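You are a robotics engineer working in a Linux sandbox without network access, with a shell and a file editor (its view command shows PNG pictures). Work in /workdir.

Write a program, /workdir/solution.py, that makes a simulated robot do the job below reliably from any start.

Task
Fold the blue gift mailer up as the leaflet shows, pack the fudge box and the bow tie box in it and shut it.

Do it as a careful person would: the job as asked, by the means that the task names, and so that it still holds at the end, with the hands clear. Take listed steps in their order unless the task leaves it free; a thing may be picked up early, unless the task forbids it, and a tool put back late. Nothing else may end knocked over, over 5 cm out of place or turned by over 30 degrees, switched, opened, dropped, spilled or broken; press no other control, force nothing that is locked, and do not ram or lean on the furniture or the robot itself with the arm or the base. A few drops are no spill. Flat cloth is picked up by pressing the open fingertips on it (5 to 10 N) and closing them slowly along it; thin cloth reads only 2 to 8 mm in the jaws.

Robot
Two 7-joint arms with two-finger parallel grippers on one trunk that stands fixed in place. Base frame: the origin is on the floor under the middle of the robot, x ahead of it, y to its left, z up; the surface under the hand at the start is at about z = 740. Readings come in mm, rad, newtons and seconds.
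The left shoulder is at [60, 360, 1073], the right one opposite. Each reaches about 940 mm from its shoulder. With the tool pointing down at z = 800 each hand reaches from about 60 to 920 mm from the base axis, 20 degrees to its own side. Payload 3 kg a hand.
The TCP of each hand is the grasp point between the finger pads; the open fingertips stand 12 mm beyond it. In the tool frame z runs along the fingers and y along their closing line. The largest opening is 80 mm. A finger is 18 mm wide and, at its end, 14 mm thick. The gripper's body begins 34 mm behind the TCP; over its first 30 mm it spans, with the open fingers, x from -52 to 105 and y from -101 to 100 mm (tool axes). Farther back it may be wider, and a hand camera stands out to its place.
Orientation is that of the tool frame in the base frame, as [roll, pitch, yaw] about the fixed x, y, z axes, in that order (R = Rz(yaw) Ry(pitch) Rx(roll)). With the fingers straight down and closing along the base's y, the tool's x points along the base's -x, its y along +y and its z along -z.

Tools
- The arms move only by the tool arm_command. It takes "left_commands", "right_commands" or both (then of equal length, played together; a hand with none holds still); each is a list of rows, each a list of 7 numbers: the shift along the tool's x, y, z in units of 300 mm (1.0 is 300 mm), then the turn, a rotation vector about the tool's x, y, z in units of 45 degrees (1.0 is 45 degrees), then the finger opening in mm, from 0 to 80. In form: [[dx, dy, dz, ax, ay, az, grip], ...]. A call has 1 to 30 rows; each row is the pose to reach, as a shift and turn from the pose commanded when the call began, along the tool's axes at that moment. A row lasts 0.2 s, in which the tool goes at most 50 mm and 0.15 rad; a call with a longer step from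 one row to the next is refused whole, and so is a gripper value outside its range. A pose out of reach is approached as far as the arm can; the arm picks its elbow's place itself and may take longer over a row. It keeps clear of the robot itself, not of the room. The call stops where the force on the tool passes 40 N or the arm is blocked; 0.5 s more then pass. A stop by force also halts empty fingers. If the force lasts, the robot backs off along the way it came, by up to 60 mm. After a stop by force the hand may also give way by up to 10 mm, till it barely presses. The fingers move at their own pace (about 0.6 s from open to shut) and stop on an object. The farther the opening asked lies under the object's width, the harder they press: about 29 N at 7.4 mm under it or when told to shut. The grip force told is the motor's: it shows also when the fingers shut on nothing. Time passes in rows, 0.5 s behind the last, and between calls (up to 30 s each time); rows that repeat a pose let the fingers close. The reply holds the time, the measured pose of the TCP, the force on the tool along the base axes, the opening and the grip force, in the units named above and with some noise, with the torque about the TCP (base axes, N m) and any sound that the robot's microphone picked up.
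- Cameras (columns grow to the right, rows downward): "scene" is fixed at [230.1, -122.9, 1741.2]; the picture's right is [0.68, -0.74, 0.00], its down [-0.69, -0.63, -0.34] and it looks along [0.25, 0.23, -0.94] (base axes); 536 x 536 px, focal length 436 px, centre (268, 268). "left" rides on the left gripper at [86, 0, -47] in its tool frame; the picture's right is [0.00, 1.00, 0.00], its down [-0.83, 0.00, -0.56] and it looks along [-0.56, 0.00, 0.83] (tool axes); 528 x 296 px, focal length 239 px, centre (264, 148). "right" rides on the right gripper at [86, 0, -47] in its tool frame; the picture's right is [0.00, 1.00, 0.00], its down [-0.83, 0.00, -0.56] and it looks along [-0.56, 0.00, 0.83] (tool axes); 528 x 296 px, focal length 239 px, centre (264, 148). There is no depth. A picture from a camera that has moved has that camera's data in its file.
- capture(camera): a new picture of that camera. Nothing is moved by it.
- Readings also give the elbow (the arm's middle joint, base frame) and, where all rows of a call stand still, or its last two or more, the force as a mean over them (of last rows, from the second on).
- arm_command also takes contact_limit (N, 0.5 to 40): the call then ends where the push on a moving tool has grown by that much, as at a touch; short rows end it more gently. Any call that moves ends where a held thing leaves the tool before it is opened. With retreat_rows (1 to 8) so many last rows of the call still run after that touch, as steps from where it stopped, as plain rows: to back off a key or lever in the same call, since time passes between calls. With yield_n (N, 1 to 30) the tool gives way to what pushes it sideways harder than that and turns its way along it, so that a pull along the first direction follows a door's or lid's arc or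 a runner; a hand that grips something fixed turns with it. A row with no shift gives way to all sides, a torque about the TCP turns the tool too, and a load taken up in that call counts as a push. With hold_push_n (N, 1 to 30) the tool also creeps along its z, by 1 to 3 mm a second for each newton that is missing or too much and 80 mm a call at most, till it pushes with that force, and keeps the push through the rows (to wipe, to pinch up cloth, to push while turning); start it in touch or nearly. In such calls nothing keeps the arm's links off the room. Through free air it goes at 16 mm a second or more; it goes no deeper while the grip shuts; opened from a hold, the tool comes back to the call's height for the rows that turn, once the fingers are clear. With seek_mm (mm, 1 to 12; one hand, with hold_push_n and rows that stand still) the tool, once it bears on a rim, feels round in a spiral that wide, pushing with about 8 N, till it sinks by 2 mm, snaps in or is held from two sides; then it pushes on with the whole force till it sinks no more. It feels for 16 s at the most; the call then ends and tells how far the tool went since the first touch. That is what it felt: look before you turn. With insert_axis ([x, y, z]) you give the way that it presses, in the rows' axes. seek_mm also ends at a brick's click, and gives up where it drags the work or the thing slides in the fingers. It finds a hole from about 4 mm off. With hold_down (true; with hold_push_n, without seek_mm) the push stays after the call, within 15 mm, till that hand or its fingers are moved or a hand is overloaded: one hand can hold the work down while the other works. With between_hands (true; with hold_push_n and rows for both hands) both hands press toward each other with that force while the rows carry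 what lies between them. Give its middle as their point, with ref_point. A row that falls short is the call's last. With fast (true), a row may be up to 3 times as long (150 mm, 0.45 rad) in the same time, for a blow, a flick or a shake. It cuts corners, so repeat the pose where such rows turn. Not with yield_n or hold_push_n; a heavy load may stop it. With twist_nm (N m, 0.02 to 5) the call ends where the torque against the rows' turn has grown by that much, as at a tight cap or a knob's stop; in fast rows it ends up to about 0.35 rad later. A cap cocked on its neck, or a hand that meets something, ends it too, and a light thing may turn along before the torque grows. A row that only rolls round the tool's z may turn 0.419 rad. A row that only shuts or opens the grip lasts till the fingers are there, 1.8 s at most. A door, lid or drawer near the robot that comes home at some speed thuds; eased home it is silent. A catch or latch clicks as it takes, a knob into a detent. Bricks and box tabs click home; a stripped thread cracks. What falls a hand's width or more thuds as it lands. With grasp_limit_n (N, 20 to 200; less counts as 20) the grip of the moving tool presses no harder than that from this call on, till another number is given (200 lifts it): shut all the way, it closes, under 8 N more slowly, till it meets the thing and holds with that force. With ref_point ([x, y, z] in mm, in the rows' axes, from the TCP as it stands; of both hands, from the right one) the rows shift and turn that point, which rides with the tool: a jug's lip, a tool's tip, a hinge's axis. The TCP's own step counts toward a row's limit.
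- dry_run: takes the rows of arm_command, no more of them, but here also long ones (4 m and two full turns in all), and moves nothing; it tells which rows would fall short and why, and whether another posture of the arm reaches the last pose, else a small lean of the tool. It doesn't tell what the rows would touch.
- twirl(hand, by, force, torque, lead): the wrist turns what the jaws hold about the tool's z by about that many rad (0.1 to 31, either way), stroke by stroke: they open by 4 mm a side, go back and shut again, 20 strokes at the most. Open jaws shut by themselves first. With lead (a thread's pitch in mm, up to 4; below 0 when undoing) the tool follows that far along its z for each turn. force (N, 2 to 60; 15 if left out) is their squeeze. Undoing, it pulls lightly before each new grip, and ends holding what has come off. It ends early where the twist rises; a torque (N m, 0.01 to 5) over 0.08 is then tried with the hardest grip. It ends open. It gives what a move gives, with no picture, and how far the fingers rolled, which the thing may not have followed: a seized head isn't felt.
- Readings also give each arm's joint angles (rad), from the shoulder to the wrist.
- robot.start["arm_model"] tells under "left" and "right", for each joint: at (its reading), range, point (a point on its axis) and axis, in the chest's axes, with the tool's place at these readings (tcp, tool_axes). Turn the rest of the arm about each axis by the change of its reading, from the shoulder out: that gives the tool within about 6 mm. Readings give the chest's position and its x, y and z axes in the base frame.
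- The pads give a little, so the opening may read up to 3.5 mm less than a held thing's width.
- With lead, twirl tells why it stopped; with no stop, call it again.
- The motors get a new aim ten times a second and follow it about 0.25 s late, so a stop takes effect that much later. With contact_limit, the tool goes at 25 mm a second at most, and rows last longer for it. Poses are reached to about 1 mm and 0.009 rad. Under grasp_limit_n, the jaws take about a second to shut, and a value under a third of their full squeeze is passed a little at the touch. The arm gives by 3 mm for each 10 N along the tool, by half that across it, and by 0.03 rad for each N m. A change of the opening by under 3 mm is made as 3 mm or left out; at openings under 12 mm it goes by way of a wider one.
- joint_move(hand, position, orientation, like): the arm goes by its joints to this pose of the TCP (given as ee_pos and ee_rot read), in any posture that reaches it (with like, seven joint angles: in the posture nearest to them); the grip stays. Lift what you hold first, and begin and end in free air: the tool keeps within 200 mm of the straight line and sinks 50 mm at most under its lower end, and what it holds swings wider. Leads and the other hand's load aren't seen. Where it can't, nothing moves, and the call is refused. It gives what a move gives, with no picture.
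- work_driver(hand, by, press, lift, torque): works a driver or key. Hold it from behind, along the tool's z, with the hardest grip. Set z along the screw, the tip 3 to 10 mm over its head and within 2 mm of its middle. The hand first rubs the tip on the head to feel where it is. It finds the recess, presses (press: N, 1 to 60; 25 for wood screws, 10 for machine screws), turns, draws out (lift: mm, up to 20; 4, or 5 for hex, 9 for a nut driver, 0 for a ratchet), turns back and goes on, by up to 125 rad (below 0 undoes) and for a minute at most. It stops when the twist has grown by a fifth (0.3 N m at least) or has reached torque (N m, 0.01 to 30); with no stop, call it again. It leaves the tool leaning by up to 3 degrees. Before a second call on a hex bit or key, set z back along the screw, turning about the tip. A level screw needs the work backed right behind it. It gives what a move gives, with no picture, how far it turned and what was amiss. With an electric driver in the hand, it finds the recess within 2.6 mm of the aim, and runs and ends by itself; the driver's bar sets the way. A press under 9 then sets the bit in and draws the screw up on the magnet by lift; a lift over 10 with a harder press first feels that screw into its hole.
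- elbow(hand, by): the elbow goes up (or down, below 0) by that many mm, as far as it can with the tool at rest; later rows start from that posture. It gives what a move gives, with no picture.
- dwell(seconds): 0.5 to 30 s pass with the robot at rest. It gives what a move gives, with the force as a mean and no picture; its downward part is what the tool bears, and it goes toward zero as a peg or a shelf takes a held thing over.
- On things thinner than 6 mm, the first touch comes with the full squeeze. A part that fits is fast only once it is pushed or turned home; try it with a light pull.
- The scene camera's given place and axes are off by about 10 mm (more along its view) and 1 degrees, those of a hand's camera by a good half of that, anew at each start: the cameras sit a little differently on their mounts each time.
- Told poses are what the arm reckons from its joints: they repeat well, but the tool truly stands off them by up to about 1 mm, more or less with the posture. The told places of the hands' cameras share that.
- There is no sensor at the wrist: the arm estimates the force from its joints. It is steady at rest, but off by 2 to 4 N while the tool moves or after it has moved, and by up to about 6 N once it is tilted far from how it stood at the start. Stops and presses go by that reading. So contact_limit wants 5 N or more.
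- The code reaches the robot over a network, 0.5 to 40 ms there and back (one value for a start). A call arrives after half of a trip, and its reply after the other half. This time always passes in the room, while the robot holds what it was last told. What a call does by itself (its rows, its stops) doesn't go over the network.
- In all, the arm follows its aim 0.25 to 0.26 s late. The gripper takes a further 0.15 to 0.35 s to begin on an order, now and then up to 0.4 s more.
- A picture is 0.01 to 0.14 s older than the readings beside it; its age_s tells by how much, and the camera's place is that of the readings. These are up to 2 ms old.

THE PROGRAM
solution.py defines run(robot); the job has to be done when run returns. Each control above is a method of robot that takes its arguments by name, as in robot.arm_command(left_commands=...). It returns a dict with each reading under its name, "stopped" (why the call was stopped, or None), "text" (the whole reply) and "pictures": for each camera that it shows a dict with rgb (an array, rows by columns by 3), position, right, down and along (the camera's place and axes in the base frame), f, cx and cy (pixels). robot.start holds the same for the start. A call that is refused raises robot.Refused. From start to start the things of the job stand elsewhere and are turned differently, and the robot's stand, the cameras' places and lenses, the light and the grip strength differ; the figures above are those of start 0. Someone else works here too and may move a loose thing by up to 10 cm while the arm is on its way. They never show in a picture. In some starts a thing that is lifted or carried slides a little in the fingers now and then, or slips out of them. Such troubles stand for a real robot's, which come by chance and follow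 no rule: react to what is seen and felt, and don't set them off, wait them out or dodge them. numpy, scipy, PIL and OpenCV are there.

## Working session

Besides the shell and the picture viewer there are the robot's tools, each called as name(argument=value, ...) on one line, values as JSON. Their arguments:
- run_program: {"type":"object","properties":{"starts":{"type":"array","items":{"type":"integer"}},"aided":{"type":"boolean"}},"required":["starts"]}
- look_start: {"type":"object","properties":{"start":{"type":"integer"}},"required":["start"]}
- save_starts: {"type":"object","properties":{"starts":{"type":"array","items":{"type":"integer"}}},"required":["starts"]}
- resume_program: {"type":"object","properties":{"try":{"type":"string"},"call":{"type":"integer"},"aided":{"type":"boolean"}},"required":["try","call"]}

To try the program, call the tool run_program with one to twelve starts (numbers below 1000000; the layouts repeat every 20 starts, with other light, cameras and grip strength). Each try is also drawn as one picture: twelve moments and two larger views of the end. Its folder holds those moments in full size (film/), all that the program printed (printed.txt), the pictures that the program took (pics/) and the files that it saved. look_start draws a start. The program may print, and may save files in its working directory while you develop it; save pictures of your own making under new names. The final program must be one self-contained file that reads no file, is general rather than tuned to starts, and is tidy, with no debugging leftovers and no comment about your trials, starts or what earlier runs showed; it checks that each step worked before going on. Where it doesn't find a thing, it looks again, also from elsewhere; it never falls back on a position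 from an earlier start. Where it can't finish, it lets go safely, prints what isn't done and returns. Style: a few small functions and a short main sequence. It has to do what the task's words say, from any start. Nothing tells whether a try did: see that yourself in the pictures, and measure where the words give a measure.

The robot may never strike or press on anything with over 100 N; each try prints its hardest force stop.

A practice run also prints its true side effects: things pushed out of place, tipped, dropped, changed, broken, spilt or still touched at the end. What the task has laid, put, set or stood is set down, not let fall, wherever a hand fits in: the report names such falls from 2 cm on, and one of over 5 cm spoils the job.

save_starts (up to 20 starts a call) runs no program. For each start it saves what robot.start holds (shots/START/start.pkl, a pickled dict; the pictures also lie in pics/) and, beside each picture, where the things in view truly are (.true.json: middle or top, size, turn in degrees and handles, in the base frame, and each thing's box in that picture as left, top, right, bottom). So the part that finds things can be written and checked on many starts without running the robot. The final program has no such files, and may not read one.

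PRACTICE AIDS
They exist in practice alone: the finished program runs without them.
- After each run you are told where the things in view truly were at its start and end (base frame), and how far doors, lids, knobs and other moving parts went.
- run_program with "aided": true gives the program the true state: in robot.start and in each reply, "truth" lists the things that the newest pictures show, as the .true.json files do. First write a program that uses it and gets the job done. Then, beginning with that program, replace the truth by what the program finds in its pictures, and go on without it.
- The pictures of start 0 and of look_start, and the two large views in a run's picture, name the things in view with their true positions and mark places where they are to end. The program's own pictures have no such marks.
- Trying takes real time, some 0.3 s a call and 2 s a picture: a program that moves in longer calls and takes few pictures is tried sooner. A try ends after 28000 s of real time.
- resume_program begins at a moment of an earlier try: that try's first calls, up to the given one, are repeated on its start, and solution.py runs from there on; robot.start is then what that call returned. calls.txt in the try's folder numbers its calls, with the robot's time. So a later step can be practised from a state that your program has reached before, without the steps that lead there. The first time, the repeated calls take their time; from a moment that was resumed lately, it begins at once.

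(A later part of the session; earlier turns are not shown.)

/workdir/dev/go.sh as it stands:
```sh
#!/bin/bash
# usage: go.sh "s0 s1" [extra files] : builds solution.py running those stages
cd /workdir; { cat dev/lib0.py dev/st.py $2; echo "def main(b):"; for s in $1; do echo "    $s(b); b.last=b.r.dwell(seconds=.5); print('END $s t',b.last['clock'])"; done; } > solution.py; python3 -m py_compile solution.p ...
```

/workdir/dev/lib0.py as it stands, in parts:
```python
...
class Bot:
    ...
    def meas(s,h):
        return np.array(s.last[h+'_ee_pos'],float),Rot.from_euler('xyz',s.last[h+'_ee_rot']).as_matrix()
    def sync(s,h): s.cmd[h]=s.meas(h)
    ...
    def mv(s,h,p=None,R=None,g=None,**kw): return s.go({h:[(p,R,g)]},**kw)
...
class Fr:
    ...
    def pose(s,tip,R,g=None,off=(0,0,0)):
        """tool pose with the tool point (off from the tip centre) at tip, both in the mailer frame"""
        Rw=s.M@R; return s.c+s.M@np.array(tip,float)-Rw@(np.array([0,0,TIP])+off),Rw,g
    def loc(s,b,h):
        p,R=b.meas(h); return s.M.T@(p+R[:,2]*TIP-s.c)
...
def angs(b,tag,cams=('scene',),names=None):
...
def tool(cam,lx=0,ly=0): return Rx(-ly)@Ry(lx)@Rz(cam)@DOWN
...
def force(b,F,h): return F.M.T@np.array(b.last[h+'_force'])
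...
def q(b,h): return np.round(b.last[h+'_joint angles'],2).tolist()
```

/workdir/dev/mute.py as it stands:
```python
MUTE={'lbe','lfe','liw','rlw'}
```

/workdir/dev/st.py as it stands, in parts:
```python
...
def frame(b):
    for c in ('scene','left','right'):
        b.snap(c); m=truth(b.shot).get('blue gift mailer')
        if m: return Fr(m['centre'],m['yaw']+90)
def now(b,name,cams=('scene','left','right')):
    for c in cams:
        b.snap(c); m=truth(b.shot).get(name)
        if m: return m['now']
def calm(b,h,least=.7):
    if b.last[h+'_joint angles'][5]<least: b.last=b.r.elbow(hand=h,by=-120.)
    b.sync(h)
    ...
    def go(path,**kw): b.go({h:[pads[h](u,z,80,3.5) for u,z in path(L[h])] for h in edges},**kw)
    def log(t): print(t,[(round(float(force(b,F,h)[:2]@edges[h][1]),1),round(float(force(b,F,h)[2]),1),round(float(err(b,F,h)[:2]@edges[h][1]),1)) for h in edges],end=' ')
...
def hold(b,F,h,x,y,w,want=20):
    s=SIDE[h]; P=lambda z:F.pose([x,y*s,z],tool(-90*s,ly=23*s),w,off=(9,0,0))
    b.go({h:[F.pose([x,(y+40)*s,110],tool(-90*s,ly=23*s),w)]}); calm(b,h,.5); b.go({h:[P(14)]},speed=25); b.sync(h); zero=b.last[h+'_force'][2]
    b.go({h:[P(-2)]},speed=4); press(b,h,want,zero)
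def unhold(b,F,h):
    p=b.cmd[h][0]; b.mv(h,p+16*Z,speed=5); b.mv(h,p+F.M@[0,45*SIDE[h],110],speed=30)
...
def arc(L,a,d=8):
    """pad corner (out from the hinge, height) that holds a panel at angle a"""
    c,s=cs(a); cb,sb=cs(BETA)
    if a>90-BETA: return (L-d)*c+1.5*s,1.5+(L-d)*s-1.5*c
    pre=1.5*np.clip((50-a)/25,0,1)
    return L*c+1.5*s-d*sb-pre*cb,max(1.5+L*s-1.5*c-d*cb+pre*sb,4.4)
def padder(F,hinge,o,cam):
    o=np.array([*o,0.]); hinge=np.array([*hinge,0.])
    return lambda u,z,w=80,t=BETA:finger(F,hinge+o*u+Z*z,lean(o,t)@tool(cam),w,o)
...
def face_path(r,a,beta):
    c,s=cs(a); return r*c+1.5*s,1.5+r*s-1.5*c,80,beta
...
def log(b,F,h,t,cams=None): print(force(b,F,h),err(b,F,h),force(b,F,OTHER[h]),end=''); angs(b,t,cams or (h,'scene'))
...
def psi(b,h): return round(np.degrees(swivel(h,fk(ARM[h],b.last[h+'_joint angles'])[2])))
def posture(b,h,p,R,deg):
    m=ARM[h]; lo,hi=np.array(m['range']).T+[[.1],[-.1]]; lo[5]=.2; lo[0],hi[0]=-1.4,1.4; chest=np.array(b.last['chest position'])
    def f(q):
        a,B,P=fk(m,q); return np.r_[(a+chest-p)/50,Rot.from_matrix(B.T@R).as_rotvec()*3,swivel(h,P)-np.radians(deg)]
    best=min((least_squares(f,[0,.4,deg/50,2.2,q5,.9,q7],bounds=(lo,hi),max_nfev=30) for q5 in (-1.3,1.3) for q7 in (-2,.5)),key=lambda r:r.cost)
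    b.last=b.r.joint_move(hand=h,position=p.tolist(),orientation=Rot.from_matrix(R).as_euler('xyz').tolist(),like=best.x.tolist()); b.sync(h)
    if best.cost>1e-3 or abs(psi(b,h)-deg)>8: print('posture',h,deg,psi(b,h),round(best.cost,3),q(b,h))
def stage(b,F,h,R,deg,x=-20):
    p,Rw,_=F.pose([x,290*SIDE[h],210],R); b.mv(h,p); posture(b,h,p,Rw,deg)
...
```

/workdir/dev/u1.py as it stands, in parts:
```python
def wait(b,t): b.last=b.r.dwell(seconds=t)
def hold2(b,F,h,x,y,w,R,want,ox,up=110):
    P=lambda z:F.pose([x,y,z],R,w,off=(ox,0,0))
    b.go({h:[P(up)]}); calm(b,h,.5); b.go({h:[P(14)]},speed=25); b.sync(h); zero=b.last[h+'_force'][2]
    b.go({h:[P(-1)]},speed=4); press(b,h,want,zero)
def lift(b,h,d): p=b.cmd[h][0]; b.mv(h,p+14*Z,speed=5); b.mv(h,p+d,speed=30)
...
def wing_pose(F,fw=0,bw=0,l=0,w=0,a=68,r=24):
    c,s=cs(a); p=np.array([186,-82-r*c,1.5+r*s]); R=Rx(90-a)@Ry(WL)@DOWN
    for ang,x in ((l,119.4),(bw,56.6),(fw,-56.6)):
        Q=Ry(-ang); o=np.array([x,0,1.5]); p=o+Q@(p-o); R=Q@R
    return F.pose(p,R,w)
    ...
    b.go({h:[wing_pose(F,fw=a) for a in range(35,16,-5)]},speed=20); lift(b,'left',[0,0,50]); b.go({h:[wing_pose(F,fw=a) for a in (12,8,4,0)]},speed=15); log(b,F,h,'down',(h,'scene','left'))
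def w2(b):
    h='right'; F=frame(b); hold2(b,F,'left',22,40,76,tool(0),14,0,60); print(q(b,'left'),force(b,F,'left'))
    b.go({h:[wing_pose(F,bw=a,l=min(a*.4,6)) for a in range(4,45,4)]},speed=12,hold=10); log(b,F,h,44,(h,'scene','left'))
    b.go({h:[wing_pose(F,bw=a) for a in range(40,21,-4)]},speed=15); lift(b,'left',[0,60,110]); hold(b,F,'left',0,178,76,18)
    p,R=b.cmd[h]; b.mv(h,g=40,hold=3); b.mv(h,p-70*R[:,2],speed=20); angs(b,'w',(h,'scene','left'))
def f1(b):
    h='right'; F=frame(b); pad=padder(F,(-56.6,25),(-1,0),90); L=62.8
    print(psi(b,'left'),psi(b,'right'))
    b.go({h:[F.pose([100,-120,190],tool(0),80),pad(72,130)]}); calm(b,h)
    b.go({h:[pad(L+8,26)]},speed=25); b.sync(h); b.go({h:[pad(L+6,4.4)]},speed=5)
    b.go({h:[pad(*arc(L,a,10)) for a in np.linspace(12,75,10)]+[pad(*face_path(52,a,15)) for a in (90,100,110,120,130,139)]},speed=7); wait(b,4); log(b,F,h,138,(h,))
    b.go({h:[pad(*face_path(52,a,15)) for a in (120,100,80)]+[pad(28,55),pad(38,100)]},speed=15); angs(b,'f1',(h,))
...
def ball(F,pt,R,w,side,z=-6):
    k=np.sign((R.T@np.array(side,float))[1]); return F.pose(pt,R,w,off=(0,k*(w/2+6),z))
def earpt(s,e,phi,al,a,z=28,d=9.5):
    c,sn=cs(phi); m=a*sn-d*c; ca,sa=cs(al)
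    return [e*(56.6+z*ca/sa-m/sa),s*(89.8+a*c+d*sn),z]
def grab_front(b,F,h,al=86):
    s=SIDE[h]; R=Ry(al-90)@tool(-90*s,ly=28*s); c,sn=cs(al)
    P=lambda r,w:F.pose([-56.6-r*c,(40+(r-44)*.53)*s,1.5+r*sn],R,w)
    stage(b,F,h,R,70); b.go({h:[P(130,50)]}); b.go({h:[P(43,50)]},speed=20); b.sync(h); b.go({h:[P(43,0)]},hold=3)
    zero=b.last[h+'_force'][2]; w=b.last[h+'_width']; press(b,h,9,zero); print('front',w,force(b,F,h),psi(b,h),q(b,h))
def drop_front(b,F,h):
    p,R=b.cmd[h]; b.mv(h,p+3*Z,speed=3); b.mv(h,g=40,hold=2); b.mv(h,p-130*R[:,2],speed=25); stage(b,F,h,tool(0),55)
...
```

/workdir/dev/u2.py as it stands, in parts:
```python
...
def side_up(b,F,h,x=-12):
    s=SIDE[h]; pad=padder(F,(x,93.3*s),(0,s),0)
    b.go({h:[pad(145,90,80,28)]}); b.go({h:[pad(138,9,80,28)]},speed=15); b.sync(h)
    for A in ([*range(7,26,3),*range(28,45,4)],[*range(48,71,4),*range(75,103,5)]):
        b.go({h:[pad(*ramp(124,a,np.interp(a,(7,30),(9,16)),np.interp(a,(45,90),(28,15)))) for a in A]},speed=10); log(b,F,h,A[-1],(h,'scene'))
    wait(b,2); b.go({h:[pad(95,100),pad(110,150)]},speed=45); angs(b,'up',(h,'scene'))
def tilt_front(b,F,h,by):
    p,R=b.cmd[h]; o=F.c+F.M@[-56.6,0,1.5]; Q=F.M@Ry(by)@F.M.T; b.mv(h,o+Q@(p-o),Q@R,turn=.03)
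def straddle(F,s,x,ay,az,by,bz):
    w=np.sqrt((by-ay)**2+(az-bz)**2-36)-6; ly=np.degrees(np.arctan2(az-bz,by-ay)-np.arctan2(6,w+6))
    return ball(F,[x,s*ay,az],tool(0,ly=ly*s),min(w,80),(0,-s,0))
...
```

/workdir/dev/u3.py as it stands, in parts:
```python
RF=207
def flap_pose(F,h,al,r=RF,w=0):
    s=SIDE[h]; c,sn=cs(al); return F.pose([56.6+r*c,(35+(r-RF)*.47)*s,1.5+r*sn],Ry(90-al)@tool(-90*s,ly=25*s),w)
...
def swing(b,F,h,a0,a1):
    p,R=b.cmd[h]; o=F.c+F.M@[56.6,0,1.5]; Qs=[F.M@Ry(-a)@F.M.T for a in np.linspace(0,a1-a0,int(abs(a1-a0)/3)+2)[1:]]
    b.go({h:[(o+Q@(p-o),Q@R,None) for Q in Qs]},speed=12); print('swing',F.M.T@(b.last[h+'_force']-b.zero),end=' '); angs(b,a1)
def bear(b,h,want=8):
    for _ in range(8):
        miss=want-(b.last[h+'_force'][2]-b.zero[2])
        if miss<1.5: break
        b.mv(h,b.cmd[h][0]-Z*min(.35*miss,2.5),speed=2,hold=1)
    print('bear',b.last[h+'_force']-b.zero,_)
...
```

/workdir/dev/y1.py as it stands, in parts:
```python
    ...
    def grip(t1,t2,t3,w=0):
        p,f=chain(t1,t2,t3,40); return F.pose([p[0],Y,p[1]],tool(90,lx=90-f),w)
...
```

```bash
cd /workdir
python3 - <<'E'
s=open('/workdir/dev/st.py').read()
s=s.replace("lo[0],hi[0]=-1.4,1.4;","lo[1]=.05;").replace("[0,.4,deg/50,2.2,q5,.9,q7]","[-deg/70,.3+deg/100,deg/50,2.2,q5,.9,q7]")
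open('/workdir/dev/st.py','w').write(s)
E
cat > dev/u4.py <<'E'
def f1(b):
    h='right'; F=frame(b); pad=padder(F,(56.6,25),(1,0),90); L=228.9
    b.go({h:[F.pose([150,-120,220],tool(0),80),pad(L,180)]}); calm(b,h); b.go({h:[pad(L,50)]},speed=25); b.sync(h)
    b.go({h:[pad(*arc(L,a,18)) for a in range(18,76,3)]},speed=15)
    b.go({h:[pad(*face_path(210,a,np.interp(a,(75,120),(15,0)))) for a in [*range(80,149,4),151]]},speed=20); wait(b,4); log(b,F,h,151,(h,'scene'))
    b.go({h:[pad(*face_path(210,a,0)) for a in range(141,70,-10)]+[pad(70,270,80,0)]},speed=48); angs(b,'f1',(h,'scene'))
    b.go({h:[F.pose([0,-40,290],tool(90),40),F.pose([-130,0,200],tool(0),40)]})
def f2(b):
    h='right'; F=frame(b); L=62.8; R=tool(0,lx=-15)
    def pad(u,z,*_): return F.pose([-56.6-u,0,max(z,6.7)],R,40,off=(-9,0,0))
    b.go({h:[pad(L+8,100)]}); calm(b,h); b.go({h:[pad(L+8,26)]},speed=25); b.sync(h); b.go({h:[pad(L+4,7)]},speed=5)
    b.go({h:[pad(*arc(L,a,10)) for a in np.linspace(14,75,10)]},speed=7); log(b,F,h,75,(h,))
    b.go({h:[pad(*face_path(52,a,15)) for a in (90,100,110,120,130,140)]},speed=7); log(b,F,h,140,(h,))
    for a in (146,152):
        b.go({h:[pad(*face_path(52,a,15))]},speed=3); log(b,F,h,a,(h,))
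        if np.linalg.norm(force(b,F,h))>9: break
    wait(b,4)
    b.go({h:[pad(*face_path(52,a,15)) for a in (125,100,80)]+[pad(28,55),pad(38,100)]},speed=25); angs(b,'f2',(h,))
    b.go({h:[F.pose([-60,-220,230],tool(0),80)]}); unhold(b,F,'left'); angs(b,'f',('scene',))
def grab_flap(b,F,h,al,want=10):
    P=lambda r,w:flap_pose(F,h,al,r,w); R=tool(-90*SIDE[h],ly=25*SIDE[h])
    stage(b,F,h,R,55,60); b.go({h:[F.pose([70,190*SIDE[h],290],R,60),P(260,60)]}); b.go({h:[P(RF,60)]},speed=20); b.sync(h); b.go({h:[P(RF,0)]},hold=3)
    print('flap',b.last[h+'_width'],psi(b,h),q(b,h)); b.zero=np.array(b.last[h+'_force']); bear(b,h,want)
def drop_flap(b,F,h):
    p,R=b.cmd[h]; b.mv(h,p+3*Z,speed=3); b.mv(h,g=50,hold=2); b.mv(h,p-70*R[:,2],speed=25); b.go({h:[F.pose([70,200*SIDE[h],290],tool(-90*SIDE[h],ly=25*SIDE[h]))]}); stage(b,F,h,tool(0),55,40)
def ears(b,F,h,fw,bw):
    s=SIDE[h]; R=tool(90*s,ly=60*s); B=lambda pt,w=80:ball(F,pt,R,w,(1,0,0))
    stage(b,F,h,R,0); b.go({h:[B([86,185*s,70])]}); print(psi(b,h),q(b,h))
    b.go({h:[B([86,128*s,28])]},speed=20); b.sync(h)
    b.go({h:[B(earpt(s,1,p,bw+np.interp(p,(0,30,90,135),(0,4,0,-4)),np.interp(p,(50,120),(38,25))),np.interp(p,(30,90),(80,30))) for p in range(0,146,10)]},speed=8); wait(b,4); log(b,F,h,'B',(h,'scene'))
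    b.go({h:[B(earpt(s,1,p,bw,28),30) for p in (110,80)]+[B([10,170*s,40],30),B([-82,170*s,40]),B([-82,128*s,28])]},speed=30); angs(b,'',(h,'scene'))
    b.go({h:[B(earpt(s,-1,p,fw+np.interp(p,(0,30,90,135),(0,4,0,-4)),np.interp(p,(60,130),(38,28)))) for p in range(0,146,10)]},speed=8); wait(b,4); log(b,F,h,'F',(h,'scene'))
    b.go({h:[B(earpt(s,-1,p,fw,30)) for p in (110,80)]+[B([-30,170*s,50])]},speed=30); stage(b,F,h,tool(0),55); angs(b,'',('scene',h))
def ang(b,n): return now(b,'blue gift mailer '+n) if 0 else now(b,n)
def e1(b,h='right'): F=frame(b); grab_flap(b,F,OTHER[h],84); F=frame(b); ears(b,F,h,now(b,'front wall'),84); drop_flap(b,F,OTHER[h])
def e2(b): e1(b,'left')
def rs(b,h='right'):
    F=frame(b); grab_flap(b,F,OTHER[h],84)
    if h=='right': swing(b,F,OTHER[h],84,72); bear(b,OTHER[h],10)
    b.F=F; side_up(b,frame(b),h)
def roll(b,F,h,x=-22):
    s=SIDE[h]; S=lambda k:straddle(F,s,x,*k)
    K=np.array([(190,85,240,56),(140,112,196,62),(88,118,138,48),(62,104,108,40),(54,87,96,42),(54,62,95.5,36),(62,42,95.5,28),(72,33,95.5,26)],float)
    b.go({h:[S(K[0]+(0,65,0,65)),S(K[0])]},speed=30); b.sync(h)
    for i in range(1,len(K)):
        b.go({h:[S(k) for k in np.linspace(K[i-1],K[i],4)[1:]]},speed=8 if i>2 else 15,turn=.08)
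        if i==4: swing(b,b.F,OTHER[h],72 if h=='right' else 84,92); bear(b,OTHER[h],10)
        if i>3: log(b,F,h,i,(h,'scene'))
    b.go({h:[F.pose([x,88.5*s,28],tool(0),15)]},speed=3,hold=2)
    b.go({h:[F.pose([x,89.8*s,27],tool(0),10)]},speed=3,hold=3); print(b.last[h+'_width'],b.last[h+'_grasp_force'],end=''); log(b,F,h,'w10',(h,'scene'))
    for i in range(8):
        b.mv(h,b.cmd[h][0]-2.5*Z,speed=1.5,hold=1); heard=b.last.get('heard'); print(F.loc(b,h),b.last[h+'_width'],end=''); log(b,F,h,'dn',(h,))
        if heard or b.last[h+'_force'][2]>28: break
    b.mv(h,b.meas(h)[0]+3*Z,speed=3); b.mv(h,g=40,hold=3); angs(b,'out',(h,'scene')); b.mv(h,b.cmd[h][0]+90*Z,speed=20)
def rr(b,h='right'):
    b.F=getattr(b,'F',None) or frame(b); b.zero=getattr(b,'zero',np.zeros(3)); b.grip[OTHER[h]]=0; F=frame(b); roll(b,F,h); stage(b,F,h,tool(0),55); swing(b,b.F,OTHER[h],92,86); drop_flap(b,F,OTHER[h]); angs(b,'',('scene',))
def ls(b): rs(b,'left')
def lr(b): rr(b,'left')
E
dev/go.sh "w1 w2 f1 f2 e1 e2" "dev/u1.py dev/u2.py dev/u3.py dev/u4.py"
```

```text
(no output)
```

run_program(starts=[12], aided=true)

```text
start 12: the program ran to its end; ended at 278 s after 181 calls; force stops 0; side effects: none; picture: runs/060_start12/film.png
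truly, at the start (base frame, mm): blue gift mailer middle [453.0, 1.0, 741.0], turned -92.0 degrees; fudge box middle [481.0, -343.0, 749.0], turned 102.0 degrees; blue gift mailer inside top [457.0, 1.0, 743.0], turned -92.0 degrees; bow tie box middle [493.0, 328.0, 749.0], turned 135.0 degrees; blue gift mailer left inner wall middle [459.0, 195.0, 741.0], turned to 0.0 degrees (shut 90.0, open 0.0); blue gift mailer left back ear middle [543.0, 114.0, 741.0], turned to 0.0 degrees (shut 90.0, open 0.0); blue gift mailer left wall top middle [458.0, 161.0, 741.0], turned to 0.0 degrees (shut 90.0, open 0.0); blue gift mailer left outer wall middle [457.0, 126.0, 741.0], turned to -0.0 degrees (shut 90.0, open 0.0); blue gift mailer right inner wall middle [448.0, -193.0, 741.0], turned to 0.0 degrees (shut 90.0, open 0.0); blue gift mailer left lid wing middle [631.0, 101.0, 741.0], turned to 0.0 degrees (shut 90.0, open 0.0); blue gift mailer right lid wing middle [625.0, -109.0, 741.0], turned to 0.0 degrees (shut 90.0, open 0.0); blue gift mailer right back ear middle [537.0, -116.0, 741.0], turned to 0.0 degrees (shut 90.0, open 0.0); blue gift mailer right wall top middle [449.0, -159.0, 741.0], turned to 0.0 degrees (shut 90.0, open 0.0); blue gift mailer right outer wall middle [450.0, -124.0, 741.0], turned to -0.0 degrees (shut 90.0, open 0.0); blue gift mailer left front ear middle [370.0, 118.0, 741.0], turned to -0.0 degrees (shut 90.0, open 0.0); blue gift mailer back wall middle [541.0, -1.0, 741.0], turned to -0.0 degrees (shut 90.0, open 0.0)
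truly, at the end (base frame, mm): blue gift mailer middle [401.0, -31.0, 741.0], turned -75.0 degrees; fudge box middle [481.0, -343.0, 749.0], turned 102.0 degrees; blue gift mailer inside top [405.0, -30.0, 743.0], turned -75.0 degrees; bow tie box middle [493.0, 328.0, 749.0], turned 135.0 degrees; blue gift mailer right lid wing middle [510.0, -105.0, 856.0], turned to 40.0 degrees (shut 90.0, open 0.0); blue gift mailer right inner wall middle [451.0, -219.0, 743.0], turned to 0.9 degrees (shut 90.0, open 0.0); blue gift mailer right front ear middle [369.0, -159.0, 771.0], turned to -0.5 degrees (shut 90.0, open 0.0); blue gift mailer right wall top middle [442.0, -186.0, 742.0], turned to 0.9 degrees (shut 90.0, open 0.0); blue gift mailer left lid wing middle [471.0, 97.0, 851.0], turned to 0.2 degrees (shut 90.0, open 0.0); blue gift mailer right back ear middle [496.0, -125.0, 769.0], turned to 2.7 degrees (shut 90.0, open 0.0); blue gift mailer right outer wall middle [433.0, -152.0, 742.0], turned to 0.0 degrees (shut 90.0, open 0.0); blue gift mailer left inner wall middle [350.0, 156.0, 742.0], turned to 0.2 degrees (shut 90.0, open 0.0); blue gift mailer left back ear middle [438.0, 98.0, 769.0], turned to -1.5 degrees (shut 90.0, open 0.0); blue gift mailer tuck flap middle [524.0, 2.0, 929.0], turned to 0.2 degrees (shut 90.0, open 0.0); blue gift mailer left wall top middle [359.0, 123.0, 742.0], turned to -0.2 degrees (shut 90.0, open 0.0); blue gift mailer lid middle [498.0, -5.0, 851.0], turned to 5.7 degrees (shut 90.0, open 0.0)
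truly, parts that move: blue gift mailer left inner wall turns from 90 (shut) to 0 (open) degrees: 0 at the start, 0 to 1 on the way, 0.2 at the end; blue gift mailer left back ear turns from 90 (shut) to 0 (open) degrees: 0 at the start, -3.8 to 1 on the way, -1.5 at the end; blue gift mailer left wall top turns from 90 (shut) to 0 (open) degrees: 0 at the start, -0.3 to 0.8 on the way, -0.2 at the end; blue gift mailer left outer wall turns from 90 (shut) to 0 (open) degrees: -0 at the start, -0.3 to 1.6 on the way, 0 at the end; blue gift mailer right inner wall turns from 90 (shut) to 0 (open) degrees: 0 at the start, 0 to 1 on the way, 0.9 at the end; blue gift mailer left lid wing turns from 90 (shut) to 0 (open) degrees: 0 at the start, 0 to 0.2 on the way, 0.2 at the end; blue gift mailer right lid wing turns from 90 (shut) to 0 (open) degrees: 0 at the start, 0 to 68.2 on the way, 40 at the end; blue gift mailer right back ear turns from 90 (shut) to 0 (open) degrees: 0 at the start, -1.1 to 14.9 on the way, 2.7 at the end
5.0, 2.0, 777.0], -92.0, 39) bw=7 fw=38 low=1 l=3 rlw=68 row=1
[-1.2  0.6  4.4] [ 0.8 -0.3  0.6] [ 0.8  0.7 -0.4]down ([460.0, 2.0, 742.0], -93.0, 0) fw=18 lfe=1 low=1 rlw=68
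END w1 t 67.9
[-0.53, 1.2, 1.14, 2.12, -1.45, 1.02, 1.42] [-3.6  3.8 11.3]
[ 0.6  0.6 -4.5] [-0.5  0.7 -1. ] [2.5 0.  9.1]44 ([461.0, 2.0, 742.0], -93.0, 0) bw=44 fw=18 lbe=1 lfe=1 l=6 rlw=68
w ([464.0, 4.0, 742.0], -94.0, 0) bw=17 fw=18 lbe=1 lfe=1 rlw=40
END w2 t 91.4
[1.2 1.4 1.2] [-0.3  1.2  0.2] [-0.6  2.5 15.5]151 ([462.0, 3.0, 742.0], -94.0, 0) bw=137 fw=18 lbe=-4 lfe=1 l=18 rlw=40 tf=3
f1 ([462.0, 3.0, 742.0], -94.0, 0) bw=77 fw=18 lbe=-1 lfe=1 l=7 rbe=-1 rlw=40 tf=2
END f1 t 119.4
[-4.2 -0.5  0.1] [-1.1 -1.2 -0.1] [ 3.9 -1.3 14.5]75 ([467.0, 3.0, 746.0], -93.0, 2) bw=77 fw=70 lbe=-1 lfe=1 liw=1 lwt=1 l=7 rlw=40
[-3.7  1.   3.4] [-0.2 -0.2  2.2] [ 3.9 -1.3 14.3]140 ([467.0, 3.0, 742.0], -93.0, 0) bw=77 fw=135 lbe=-1 l=7 rbe=-1
[-5.6  0.8  7.6] [-0.9 -0.2  3.6] [ 4.3 -1.3 14.3]146 ([467.0, 3.0, 741.0], -93.0, 0) bw=77 fw=139 lbe=-1 lfe=-4 l=7 rbe=-1 rfe=-4
f2 ([467.0, 3.0, 742.0], -93.0, 0) bw=77 fw=81 lbe=-1 lfe=-1 l=7 rfe=-1 rlw=40
f ([466.0, 3.0, 741.0], -93.0, 0) bw=77 fw=81 lbe=-1 lfe=-1 l=7 rfe=-1 rlw=40 tf=2
END f2 t 145.8
flap 2.9 46 [-0.78, 0.82, 1.35, 2.13, -0.53, 0.75, -0.77]
bear [-0.2 -1.1 11.4] 2
posture right 0 -5 0.001 [2.36, 0.16, -2.6, 2.69, 1.16, 1.31, 0.59]
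26 [2.38, -0.6, -2.3, 2.44, 1.25, 0.65, 0.42]
[ -2.2 -11.7  -0.4] [-0.1 -5.6  0.5] [ 3.8 12.1  7.3]B ([419.0, 29.0, 757.0], -94.0, 7) bw=60 fw=80 lbe=-1 l=17 rbe=15 rfe=-1 riw=1 rlw=40 row=3 rwt=1 tf=11
 ([414.0, 21.0, 749.0], -94.0, 4) bw=60 fw=80 lbe=-1 l=10 rbe=3 rfe=-1 riw=1 rlw=40 row=2 rwt=1 tf=13
[-0.8 -2.7 -2.4] [-0.3 -1.   0.6] [2.8 4.7 3.1]F ([424.0, 28.0, 746.0], -98.0, 3) bw=63 fw=74 lbe=-1 lfe=-1 l=10 rbe=3 riw=1 rlw=40 row=2 rwt=1 tf=11
 ([420.0, 18.0, 747.0], -94.0, 3) bw=62 fw=77 lbe=-1 lfe=-1 l=10 rbe=3 riw=1 rlw=40 rwt=1 tf=11
END e1 t 206.8
flap 0.0 42 [-0.87, 0.74, 1.42, 2.32, -0.56, 0.6, -0.55]
bear [-0.6  0.1 -0.2] 7
24 [2.38, -0.6, -2.34, 2.43, 1.05, 0.74, 0.49]
[ 1.5 -0.7 -0.3] [-0.9  0.3 -0.2] [ 0.7  1.7 -1.4]B ([401.0, -27.0, 742.0], -77.0, 0) bw=66 fw=77 lbe=-2 lfe=-1 l=6 rbe=3 rlw=40
 ([401.0, -27.0, 742.0], -77.0, 0) bw=66 fw=77 lbe=-2 lfe=-1 l=6 rbe=3 rlw=40
[-0.6  0.8 -2.4] [-1.1 -0.   0. ] [ 0.2  1.7 -1. ]F ([400.0, -31.0, 741.0], -75.0, 0) bw=66 fw=77 lbe=-2 lfe=-1 l=6 rbe=3 rlw=40
 ([400.0, -31.0, 741.0], -75.0, 0) bw=66 fw=77 lbe=-2 l=6 rbe=3 rlw=40 rwt=1
END e2 t 278.2
```

```bash
cd /workdir
python3 - <<'E'
s=open('/workdir/dev/u4.py').read()
s=s.replace("[*range(80,149,4),151]","[*range(80,145,4),146]").replace("for a in range(18,76,3)]},speed=15)","for a in range(27,76,3)]},speed=15)").replace("pad(L,180)]}); calm(b,h); b.go({h:[pad(L,50)]},speed=25)","pad(L,200)]}); calm(b,h); b.go({h:[pad(L-10,80)]},speed=25)")
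s=s.replace("for a in (146,152):","for a in (144,):")
s+='''
def w2(b):
    h='right'; F=frame(b); hold2(b,F,'left',15,40,76,tool(0),14,0,60)
    b.go({h:[wing_pose(F,bw=a,l=min(a*.4,6)) for a in range(4,57,4)]},speed=12); log(b,F,h,56,(h,))
    b.go({h:[wing_pose(F,bw=56,l=6,a=a) for a in range(62,-7,-6)]},speed=12,turn=.1); wait(b,3); log(b,F,h,'flat',(h,'scene')); print(q(b,h),psi(b,h))
    b.go({h:[wing_pose(F,bw=a,l=0,a=5) for a in (50,44,38)]},speed=20)
    b.mv(h,g=30,hold=2); b.go({h:[wing_pose(F,bw=38,a=5,r=75,w=30)]},speed=20); angs(b,'w',('scene','left'))
    b.mv(h,b.cmd[h][0]+F.M@[-30,-60,100]); stage(b,F,h,tool(0),55,100); lift(b,'left',[0,60,110]); F=frame(b); stage(b,F,'left',tool(-90,ly=23),65,0); hold(b,F,'left',0,178,76,16); angs(b,'w',('scene',))
def e1(b,h='right'): F=frame(b); grab_front(b,F,OTHER[h],83); F=frame(b); ears(b,F,h,83,now(b,'back wall')); drop_front(b,F,OTHER[h])
def rs(b,h='right'): F=frame(b); grab_front(b,F,OTHER[h],80); side_up(b,frame(b),h)
'''
open('/workdir/dev/u4.py','w').write(s)
E
dev/go.sh "w2 f1 f2 e1 e2 sq rs" "dev/u1.py dev/u2.py dev/u3.py dev/u4.py"; grep dwell runs/060*/calls.txt | head -3
```

```text
48 67.9 s dwell
69 91.4 s dwell
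75 112.2 s dwell
```

resume_program(try="060_start12", call=48, aided=true)

```text
start 12: the program ran to its end; ended at 183 s after 76 calls; force stops 0; side effects: post box front is still touched; post box right back ear is still touched; post box right front ear is still touched; picture: runs/061_start12/film.png
truly, at the start (base frame, mm): blue gift mailer middle [453.0, 1.0, 741.0], turned -92.0 degrees; fudge box middle [481.0, -343.0, 749.0], turned 102.0 degrees; blue gift mailer inside top [457.0, 1.0, 743.0], turned -92.0 degrees; bow tie box middle [493.0, 328.0, 749.0], turned 135.0 degrees; blue gift mailer left inner wall middle [459.0, 195.0, 741.0], turned to 0.0 degrees (shut 90.0, open 0.0); blue gift mailer left back ear middle [543.0, 114.0, 741.0], turned to 0.0 degrees (shut 90.0, open 0.0); blue gift mailer left wall top middle [458.0, 161.0, 741.0], turned to 0.0 degrees (shut 90.0, open 0.0); blue gift mailer left outer wall middle [457.0, 126.0, 741.0], turned to -0.0 degrees (shut 90.0, open 0.0); blue gift mailer right inner wall middle [448.0, -193.0, 741.0], turned to 0.0 degrees (shut 90.0, open 0.0); blue gift mailer left lid wing middle [631.0, 101.0, 741.0], turned to 0.0 degrees (shut 90.0, open 0.0); blue gift mailer right lid wing middle [625.0, -109.0, 741.0], turned to 0.0 degrees (shut 90.0, open 0.0); blue gift mailer right back ear middle [537.0, -116.0, 741.0], turned to 0.0 degrees (shut 90.0, open 0.0); blue gift mailer right wall top middle [449.0, -159.0, 741.0], turned to 0.0 degrees (shut 90.0, open 0.0); blue gift mailer right outer wall middle [450.0, -124.0, 741.0], turned to -0.0 degrees (shut 90.0, open 0.0); blue gift mailer left front ear middle [370.0, 118.0, 741.0], turned to -0.0 degrees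 (shut 90.0, open 0.0); blue gift mailer back wall middle [541.0, -1.0, 741.0], turned to -0.0 degrees (shut 90.0, open 0.0)
truly, at the end (base frame, mm): blue gift mailer middle [464.0, 10.0, 741.0], turned -92.0 degrees; fudge box middle [481.0, -343.0, 749.0], turned 102.0 degrees; blue gift mailer inside top [468.0, 9.0, 743.0], turned -92.0 degrees; bow tie box middle [493.0, 328.0, 749.0], turned 135.0 degrees; blue gift mailer right back ear middle [502.0, -79.0, 777.0], turned to 96.2 degrees (shut 90.0, open 0.0); blue gift mailer right outer wall middle [460.0, -115.0, 742.0], turned to 0.0 degrees (shut 90.0, open 0.0); blue gift mailer front wall middle [403.0, 11.0, 772.0], turned to 83.0 degrees (shut 90.0, open 0.0); blue gift mailer right front ear middle [405.0, -103.0, 772.0], turned to 12.1 degrees (shut 90.0, open 0.0); blue gift mailer right lid wing middle [544.0, -97.0, 857.0], turned to 15.4 degrees (shut 90.0, open 0.0); blue gift mailer back wall middle [529.0, 8.0, 772.0], turned to 73.7 degrees (shut 90.0, open 0.0); blue gift mailer left outer wall middle [467.0, 135.0, 742.0], turned to 0.3 degrees (shut 90.0, open 0.0); blue gift mailer left back ear middle [533.0, 123.0, 770.0], turned to -1.2 degrees (shut 90.0, open 0.0); blue gift mailer lid middle [553.0, 7.0, 855.0], turned to 0.9 degrees (shut 90.0, open 0.0); blue gift mailer left inner wall middle [469.0, 204.0, 742.0], turned to 0.2 degrees (shut 90.0, open 0.0); blue gift mailer left lid wing middle [556.0, 112.0, 855.0], turned to 0.2 degrees (shut 90.0, open 0.0); blue gift mailer tuck flap middle [574.0, 6.0, 935.0], turned to 1.4 degrees (shut 90.0, open 0.0)
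truly, parts that move: blue gift mailer left inner wall turns from 90 (shut) to 0 (open) degrees: 0 at the start, 0 to 1.2 on the way, 0.2 at the end; blue gift mailer left back ear turns from 90 (shut) to 0 (open) degrees: 0 at the start, -3 to 1 on the way, -1.2 at the end; blue gift mailer left wall top turns from 90 (shut) to 0 (open) degrees: 0 at the start, -0.3 to 0.9 on the way, -0.2 at the end; blue gift mailer left outer wall turns from 90 (shut) to 0 (open) degrees: -0 at the start, -1.6 to 1.6 on the way, 0.3 at the end; blue gift mailer right inner wall turns from 90 (shut) to 0 (open) degrees: 0 at the start, 0 to 0.1 on the way, 0.1 at the end; blue gift mailer left lid wing turns from 90 (shut) to 0 (open) degrees: 0 at the start, 0 to 0.2 on the way, 0.2 at the end; blue gift mailer right lid wing turns from 90 (shut) to 0 (open) degrees: 0 at the start, -3.6 to 67.9 on the way, 15.4 at the end; blue gift mailer right back ear turns from 90 (shut) to 0 (open) degrees: 0 at the start, -1.2 to 96.2 on the way, 96.2 at the end
[ 1.2 -0.5 -3. ] [-0.4 -0.5 -1. ] [ 2.5  0.1 10.4]56 ([461.0, 1.0, 742.0], -93.0, 0) bw=56 fw=18 lbe=1 l=6 rlw=68
[ 1.   2.  -4.2] [-0.4  0.6 -0.5] [ 1.8  1.9 11.4]flat ([461.0, 2.0, 742.0], -93.0, 0) bw=56 fw=18 lbe=1 lfe=1 l=6 rlw=-4
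[-1.05, 1.6, 1.3, 2.03, -0.57, 0.84, -0.92] 84
w ([461.0, 2.0, 741.0], -93.0, 0) bw=27 fw=18 lbe=1 lfe=1 rlw=15
w ([461.0, 2.0, 742.0], -93.0, 0) bw=27 fw=18 lbe=1 lfe=1 rlw=15
END w2 t 107.2
[ 0.3  0.7 -0.8] [0.1 0.9 0.9] [-1.3  2.9 16.7]151 ([461.0, 2.0, 742.0], -93.0, 0) bw=137 fw=18 lbe=-3 lfe=1 l=12 rlw=15 tf=2
f1 ([461.0, 2.0, 742.0], -93.0, 0) bw=76 fw=18 lbe=-1 lfe=1 l=1 rbe=-1 rlw=15 tf=2
END f1 t 133.3
[-4.2  0.4 -1.1] [-1.4  0.7  0.3] [ 3.5  1.  16.1]75 ([464.0, 1.0, 745.0], -92.0, 1) bw=76 fw=72 lbe=-1 lfe=1 liw=1 low=-2 lwt=1 l=1
[-3.4  0.5  3.9] [-0.7  0.9  2.4] [ 3.7  0.9 15.9]140 ([464.0, 1.0, 741.0], -92.0, 0) bw=76 fw=136 lbe=-1 lfe=-1 l=1 rbe=-1 rfe=-1
[-5.2 -0.3  7.1] [-1.2  1.   2.9] [ 3.7  0.7 15.8]144 ([464.0, 1.0, 741.0], -92.0, 0) bw=76 fw=139 lbe=-1 lfe=-4 l=1 rbe=-1 rfe=-4
f2 ([464.0, 1.0, 742.0], -92.0, 0) bw=76 fw=81 lbe=-1 lfe=-1 l=1 rfe=-1 rlw=15
f ([462.0, 1.0, 742.0], -92.0, 0) bw=75 fw=81 lbe=-1 lfe=-1 l=1 rfe=-1 rlw=15 tf=2
END f2 t 161.1
front 2.9 [ 1.7 -0.6  7.8] 54 [-0.76, 1.07, 1.06, 2.46, -1.88, 0.39, 0.16]
posture right 0 -4 0.001 [2.33, 0.13, -2.58, 2.66, 1.14, 1.31, 0.58]
26 [2.38, -0.61, -2.31, 2.43, 1.22, 0.65, 0.45]
SHORT right [ -1.1 -14.5   2. ] 0.06 [1.8, -31.8, 8.8] [2.555, -0.845, -2.255, 2.335, 1.292, 0.436, 0.394]
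every row is in reach
halted
```

```bash
cd /workdir
python3 - <<'E'
s=open('/workdir/dev/st.py').read()
s=s.replace("lo[1]=.05;","lo[:2],hi[0]=((-2.7,.05),2.7) if deg>20 else ((-1.4,-1.5),1.4);")
open('/workdir/dev/st.py','w').write(s)
s=open('/workdir/dev/u4.py').read()
s+='''
def ears(b,F,h,fw,bw):
    s=SIDE[h]; R=tool(90*s,ly=60*s); B=lambda pt,w=80:ball(F,pt,R,w,(1,0,0))
    stage(b,F,h,R,0); b.go({h:[B([-82,185*s,70])]}); print(psi(b,h),q(b,h))
    b.go({h:[B([-82,128*s,28])]},speed=20); b.sync(h)
    b.go({h:[B(earpt(s,-1,p,fw,np.interp(p,(60,130),(38,28)))) for p in range(0,141,10)]},speed=8); wait(b,4); log(b,F,h,'F',(h,))
    b.go({h:[B(earpt(s,-1,p,fw,30)) for p in (110,80)]+[B([-30,165*s,40]),B([88,165*s,40]),B([88,128*s,28])]},speed=25); angs(b,'',(h,))
    b.go({h:[B(earpt(s,1,p,bw+np.interp(p,(0,30,90,135),(0,6,0,-6)),np.interp(p,(50,120),(38,25))),np.interp(p,(20,70),(80,0))) for p in range(0,141,10)]},speed=8); wait(b,4); log(b,F,h,'B',(h,))
    b.go({h:[B(earpt(s,1,p,bw,28),0) for p in (110,80)]+[B([20,170*s,50],0)]},speed=30); stage(b,F,h,tool(0),55); angs(b,'',('scene',))
def roll(b,F,h,x=-14):
    s=SIDE[h]; S=lambda k:straddle(F,s,x,*k)
    K=np.array([(190,85,240,56),(140,112,196,62),(88,118,138,48),(62,104,108,40),(54,87,96,42),(54,62,95.5,36),(62,42,95.5,28),(72,33,95.5,26)],float)
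    b.go({h:[S(K[0]+(0,65,0,65)),S(K[0])]},speed=30); b.sync(h)
    for i in range(1,len(K)):
        b.go({h:[S(k) for k in np.linspace(K[i-1],K[i],4)[1:]]},speed=8 if i>2 else 15,turn=.08)
        if i==4: tilt_front(b,F,OTHER[h],10)
        if i>3: log(b,F,h,i,(h,'scene'))
    b.go({h:[F.pose([x,88.5*s,28],tool(0),15)]},speed=3,hold=2)
    b.go({h:[F.pose([x,89.8*s,27],tool(0),10)]},speed=3,hold=3); print(b.last[h+'_width'],b.last[h+'_grasp_force'],end=''); log(b,F,h,'w10',(h,'scene'))
def palm(b,F,h,most=28):
    for i in range(9):
        b.mv(h,b.cmd[h][0]-2.5*Z,speed=1.5,hold=1); heard=b.last.get('heard')
        if heard or b.last[h+'_force'][2]>most: break
    print(F.loc(b,h),b.last[h+'_width'],end=''); log(b,F,h,'palm',(h,'scene')); return heard
def rr(b,h='right'): b.grip[OTHER[h]]=0; F=frame(b); roll(b,F,h)
def rc(b,h='right'):
    o=OTHER[h]; F=frame(b); b.grip[o]=0; b.mv(h,g=7,hold=3); print(b.last[h+'_width'],b.last[h+'_grasp_force'])
    p,R=b.cmd[o]; b.mv(o,p+3*Z,g=40,hold=3); b.mv(o,p-130*R[:,2],speed=25); R=tool(180,lx=35); stage(b,F,o,R,55,130)
    P=lambda x,z=48:F.pose([x,-20*SIDE[o],z],R,0)
    b.go({o:[P(140,150),P(95)]}); log(b,F,h,'w',(h,'scene')); b.sync(o)
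    for xx in (74,68,64):
        b.go({o:[P(xx)]},speed=3,hold=1); log(b,F,h,xx,(o,h,'scene'))
    b.mv(h,g=9,hold=2)
    if not palm(b,F,h): b.mv(h,g=12,hold=2); palm(b,F,h,31)
    b.go({o:[P(95),P(140,150)]}); b.mv(h,b.meas(h)[0]+3*Z,speed=3); b.mv(h,g=40,hold=3); angs(b,'out',(h,'scene')); b.mv(h,b.cmd[h][0]+90*Z,speed=20)
    stage(b,F,h,tool(0),55); stage(b,F,o,tool(0),55)
'''
open('/workdir/dev/u4.py','w').write(s)
E
echo "MUTE={'lwt'}" > dev/mute.py
dev/go.sh "e1 e2 sq rs rr rc" "dev/u1.py dev/u2.py dev/u3.py dev/u4.py"; grep dwell runs/061*/calls.txt | tail -4
```

```text
83 126.1 s dwell
90 133.3 s dwell
102 153.1 s dwell
109 161.1 s dwell
```

resume_program(try="061_start12", call=109, aided=true)

```text
start 12: the program ran to its end; ended at 381 s after 164 calls; force stops 0; side effects: none; picture: runs/062_start12/film.png
truly, at the start (base frame, mm): blue gift mailer middle [453.0, 1.0, 741.0], turned -92.0 degrees; fudge box middle [481.0, -343.0, 749.0], turned 102.0 degrees; blue gift mailer inside top [457.0, 1.0, 743.0], turned -92.0 degrees; bow tie box middle [493.0, 328.0, 749.0], turned 135.0 degrees; blue gift mailer left inner wall middle [459.0, 195.0, 741.0], turned to 0.0 degrees (shut 90.0, open 0.0); blue gift mailer left back ear middle [543.0, 114.0, 741.0], turned to 0.0 degrees (shut 90.0, open 0.0); blue gift mailer left wall top middle [458.0, 161.0, 741.0], turned to 0.0 degrees (shut 90.0, open 0.0); blue gift mailer left outer wall middle [457.0, 126.0, 741.0], turned to -0.0 degrees (shut 90.0, open 0.0); blue gift mailer right inner wall middle [448.0, -193.0, 741.0], turned to 0.0 degrees (shut 90.0, open 0.0); blue gift mailer left lid wing middle [631.0, 101.0, 741.0], turned to 0.0 degrees (shut 90.0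, open 0.0); blue gift mailer right lid wing middle [625.0, -109.0, 741.0], turned to 0.0 degrees (shut 90.0, open 0.0); blue gift mailer right back ear middle [537.0, -116.0, 741.0], turned to 0.0 degrees (shut 90.0, open 0.0); blue gift mailer right wall top middle [449.0, -159.0, 741.0], turned to 0.0 degrees (shut 90.0, open 0.0); blue gift mailer right outer wall middle [450.0, -124.0, 741.0], turned to -0.0 degrees (shut 90.0, open 0.0); blue gift mailer left front ear middle [370.0, 118.0, 741.0], turned to -0.0 degrees (shut 90.0, open 0.0); blue gift mailer back wall middle [541.0, -1.0, 741.0], turned to -0.0 degrees (shut 90.0, open 0.0)
truly, at the end (base frame, mm): blue gift mailer middle [458.0, 2.0, 741.0], turned -91.0 degrees; fudge box middle [481.0, -343.0, 749.0], turned 102.0 degrees; blue gift mailer inside top [462.0, 2.0, 743.0], turned -91.0 degrees; bow tie box middle [493.0, 328.0, 749.0], turned 135.0 degrees; blue gift mailer left lid wing middle [515.0, 107.0, 860.0], turned to 0.2 degrees (shut 90.0, open 0.0); blue gift mailer right lid wing middle [507.0, -103.0, 859.0], turned to 14.1 degrees (shut 90.0, open 0.0); blue gift mailer left inner wall middle [461.0, 195.0, 749.0], turned to 14.0 degrees (shut 90.0, open 0.0); blue gift mailer left wall top middle [460.0, 162.0, 742.0], turned to -0.5 degrees (shut 90.0, open 0.0); blue gift mailer right wall top middle [457.0, -88.0, 805.0], turned to 88.1 degrees (shut 90.0, open 0.0); blue gift mailer left back ear middle [500.0, 110.0, 772.0], turned to 43.1 degrees (shut 90.0, open 0.0); blue gift mailer left front ear middle [426.0, 97.0, 773.0], turned to 79.8 degrees (shut 90.0, open 0.0); blue gift mailer left outer wall middle [460.0, 127.0, 742.0], turned to 0.4 degrees (shut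 90.0, open 0.0); blue gift mailer right outer wall middle [457.0, -91.0, 773.0], turned to 89.5 degrees (shut 90.0, open 0.0); blue gift mailer right inner wall middle [457.0, -84.0, 774.0], turned to 91.2 degrees (shut 90.0, open 0.0); blue gift mailer tuck flap middle [508.0, 2.0, 942.0], turned to 1.1 degrees (shut 90.0, open 0.0); blue gift mailer lid middle [514.0, 2.0, 859.0], turned to 5.7 degrees (shut 90.0, open 0.0)
truly, parts that move: blue gift mailer left inner wall turns from 90 (shut) to 0 (open) degrees: 0 at the start, 0 to 35.5 on the way, 14 at the end; blue gift mailer left back ear turns from 90 (shut) to 0 (open) degrees: 0 at the start, -3 to 69.1 on the way, 43.1 at the end; blue gift mailer left wall top turns from 90 (shut) to 0 (open) degrees: 0 at the start, -0.5 to 11.8 on the way, -0.5 at the end; blue gift mailer left outer wall turns from 90 (shut) to 0 (open) degrees: -0 at the start, -1.6 to 0.6 on the way, 0.4 at the end; blue gift mailer right inner wall turns from 90 (shut) to 0 (open) degrees: 0 at the start, 0 to 123.6 on the way, 91.2 at the end; blue gift mailer left lid wing turns from 90 (shut) to 0 (open) degrees: 0 at the start, 0 to 0.2 on the way, 0.2 at the end; blue gift mailer right lid wing turns from 90 (shut) to 0 (open) degrees: 0 at the start, -3.6 to 67.9 on the way, 14.1 at the end; blue gift mailer right back ear turns from 90 (shut) to 0 (open) degrees: 0 at the start, -1.2 to 139.9 on the way, 93.7 at the end
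 lwt=12 rbe=79 rfe=82 riw=35 rlw=14 rwt=11
sq ([462.0, 0.0, 742.0], -92.0, 0) fw=81 lbe=43 lfe=80 liw=14 rbe=79 rfe=82 riw=14 rlw=14
END sq t 287.2
front 2.9 [1.7 1.7 5.7] 59 [-0.8, 1.13, 1.08, 2.48, -2.02, 0.46, 0.22]
[-0.8  0.3 -1.8] [ 0.3  0.3 -0.6] [0.9 2.9 6. ]44 ([463.0, 1.0, 742.0], -92.0, 0) bw=71 fw=80 lbe=43 lfe=80 liw=14 rbe=79 rfe=82 riw=26 rlw=14 row=27 rwt=9
[0.3 0.9 0.3] [0.3 0.3 0.3] [0.4 2.7 6. ]100 ([463.0, 1.0, 742.0], -92.0, 0) bw=71 fw=80 lbe=43 lfe=80 rbe=89 rfe=89 riw=24 rlw=14 row=88 rwt=7
up ([462.0, 1.0, 742.0], -92.0, 0) bw=71 fw=80 lbe=43 lfe=80 rbe=80 rfe=82 riw=15 rlw=14 row=45 rwt=1
END rs t 311.8
[0.7 0.2 0.9] [ 1.8 -0.5  0.8] [-0.   1.4  8. ]4 ([462.0, 1.0, 741.0], -92.0, 0) bw=70 fw=90 lbe=43 lfe=80 rfe=90 riw=40 rlw=14 row=90 rwt=36
[0.2 1.9 2.7] [1.4 0.2 1.7] [0.6 0.  7.8]5 ([462.0, 1.0, 741.0], -92.0, 0) bw=70 fw=90 lbe=43 lfe=80 liw=14 rfe=90 riw=66 rlw=14 row=90 rwt=50
[-0.6  1.9 23.1] [ 1.6  1.2 10. ] [0.7 0.6 7.4]6 ([462.0, 1.0, 741.0], -92.0, 0) bw=70 fw=90 lbe=43 lfe=80 liw=14 rfe=90 riw=101 rlw=14 row=90 rwt=36
[-0.6  8.5 27.8] [ 1.5  4.7 11.8] [ 1.3 -0.8  7.1]7 ([462.0, 1.0, 741.0], -92.0, 0) bw=71 fw=90 lbe=43 lfe=80 liw=14 rfe=90 riw=113 rlw=14 row=90 rwt=34
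25.2 33.0[ 0.5 15.4 22.6] [ 1.3  6.4 11.2] [ 2.6 -2.   7.5]w10 ([462.0, 0.0, 741.0], -92.0, 0) bw=71 fw=90 lbe=43 lfe=80 liw=14 rfe=90 riw=113 rlw=14 row=90 rwt=36
END rr t 330.1
24.9 32.8
[-1.7  4.9 19.7] [1.3 3.1 8.6] [1.2 1.7 0.8]w ([462.0, -2.0, 741.0], -92.0, 0) bw=76 fw=83 lbe=43 lfe=80 l=5 rfe=90 riw=116 rlw=14 row=90 rwt=41 tf=1
[-1.6  2.7 17.1] [0.9 1.8 7.1] [6.8 2.3 0.4]74 ([461.0, -1.0, 741.0], -91.0, 0) bw=77 fw=83 lbe=43 lfe=80 l=17 rfe=90 riw=117 rlw=14 row=90 rwt=46 tf=1
[-5.8  0.7 17.2] [-0.9  1.3  6.5] [11.7  1.7 -1.3]68 ([458.0, -1.0, 742.0], -90.0, 0) bw=77 fw=83 lbe=43 lfe=80 l=17 rfe=90 riw=117 row=90 rwt=48 tf=1
[-9.7 -4.8 15.3] [-1.6 -0.2  5.3] [11.3  1.5 -1.5]64 ([454.0, 1.0, 742.0], -88.0, 1) bw=78 fw=83 lbe=43 lfe=80 l=16 rfe=90 riw=124 row=90 rwt=53 tf=1
[-12.5 -88.3  21.2] 10.7[-4.7 -6.1 31. ] [ 1.4  0.6 11.7] [1.5 0.2 0.2]palm ([452.0, 2.0, 742.0], -87.0, 0) bw=85 fw=83 lbe=43 lfe=80 l=7 rfe=90 riw=104 row=90 rwt=76 tf=1
NOTE heard=click, click
[-12.6 -86.1  20.4] 12.8[-2.9 -0.3 32.8] [ 1.3  2.5 13.4] [ 0.8  0.3 -0.5]palm ([457.0, 2.0, 741.0], -91.0, 0) bw=88 fw=83 lbe=43 lfe=80 l=6 rfe=90 riw=97 row=90 rwt=84 tf=1
out ([458.0, 2.0, 741.0], -91.0, 0) bw=88 fw=88 lbe=43 lfe=80 l=6 rfe=90 riw=91 row=90 rwt=88 tf=1
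END rc t 381.1
```

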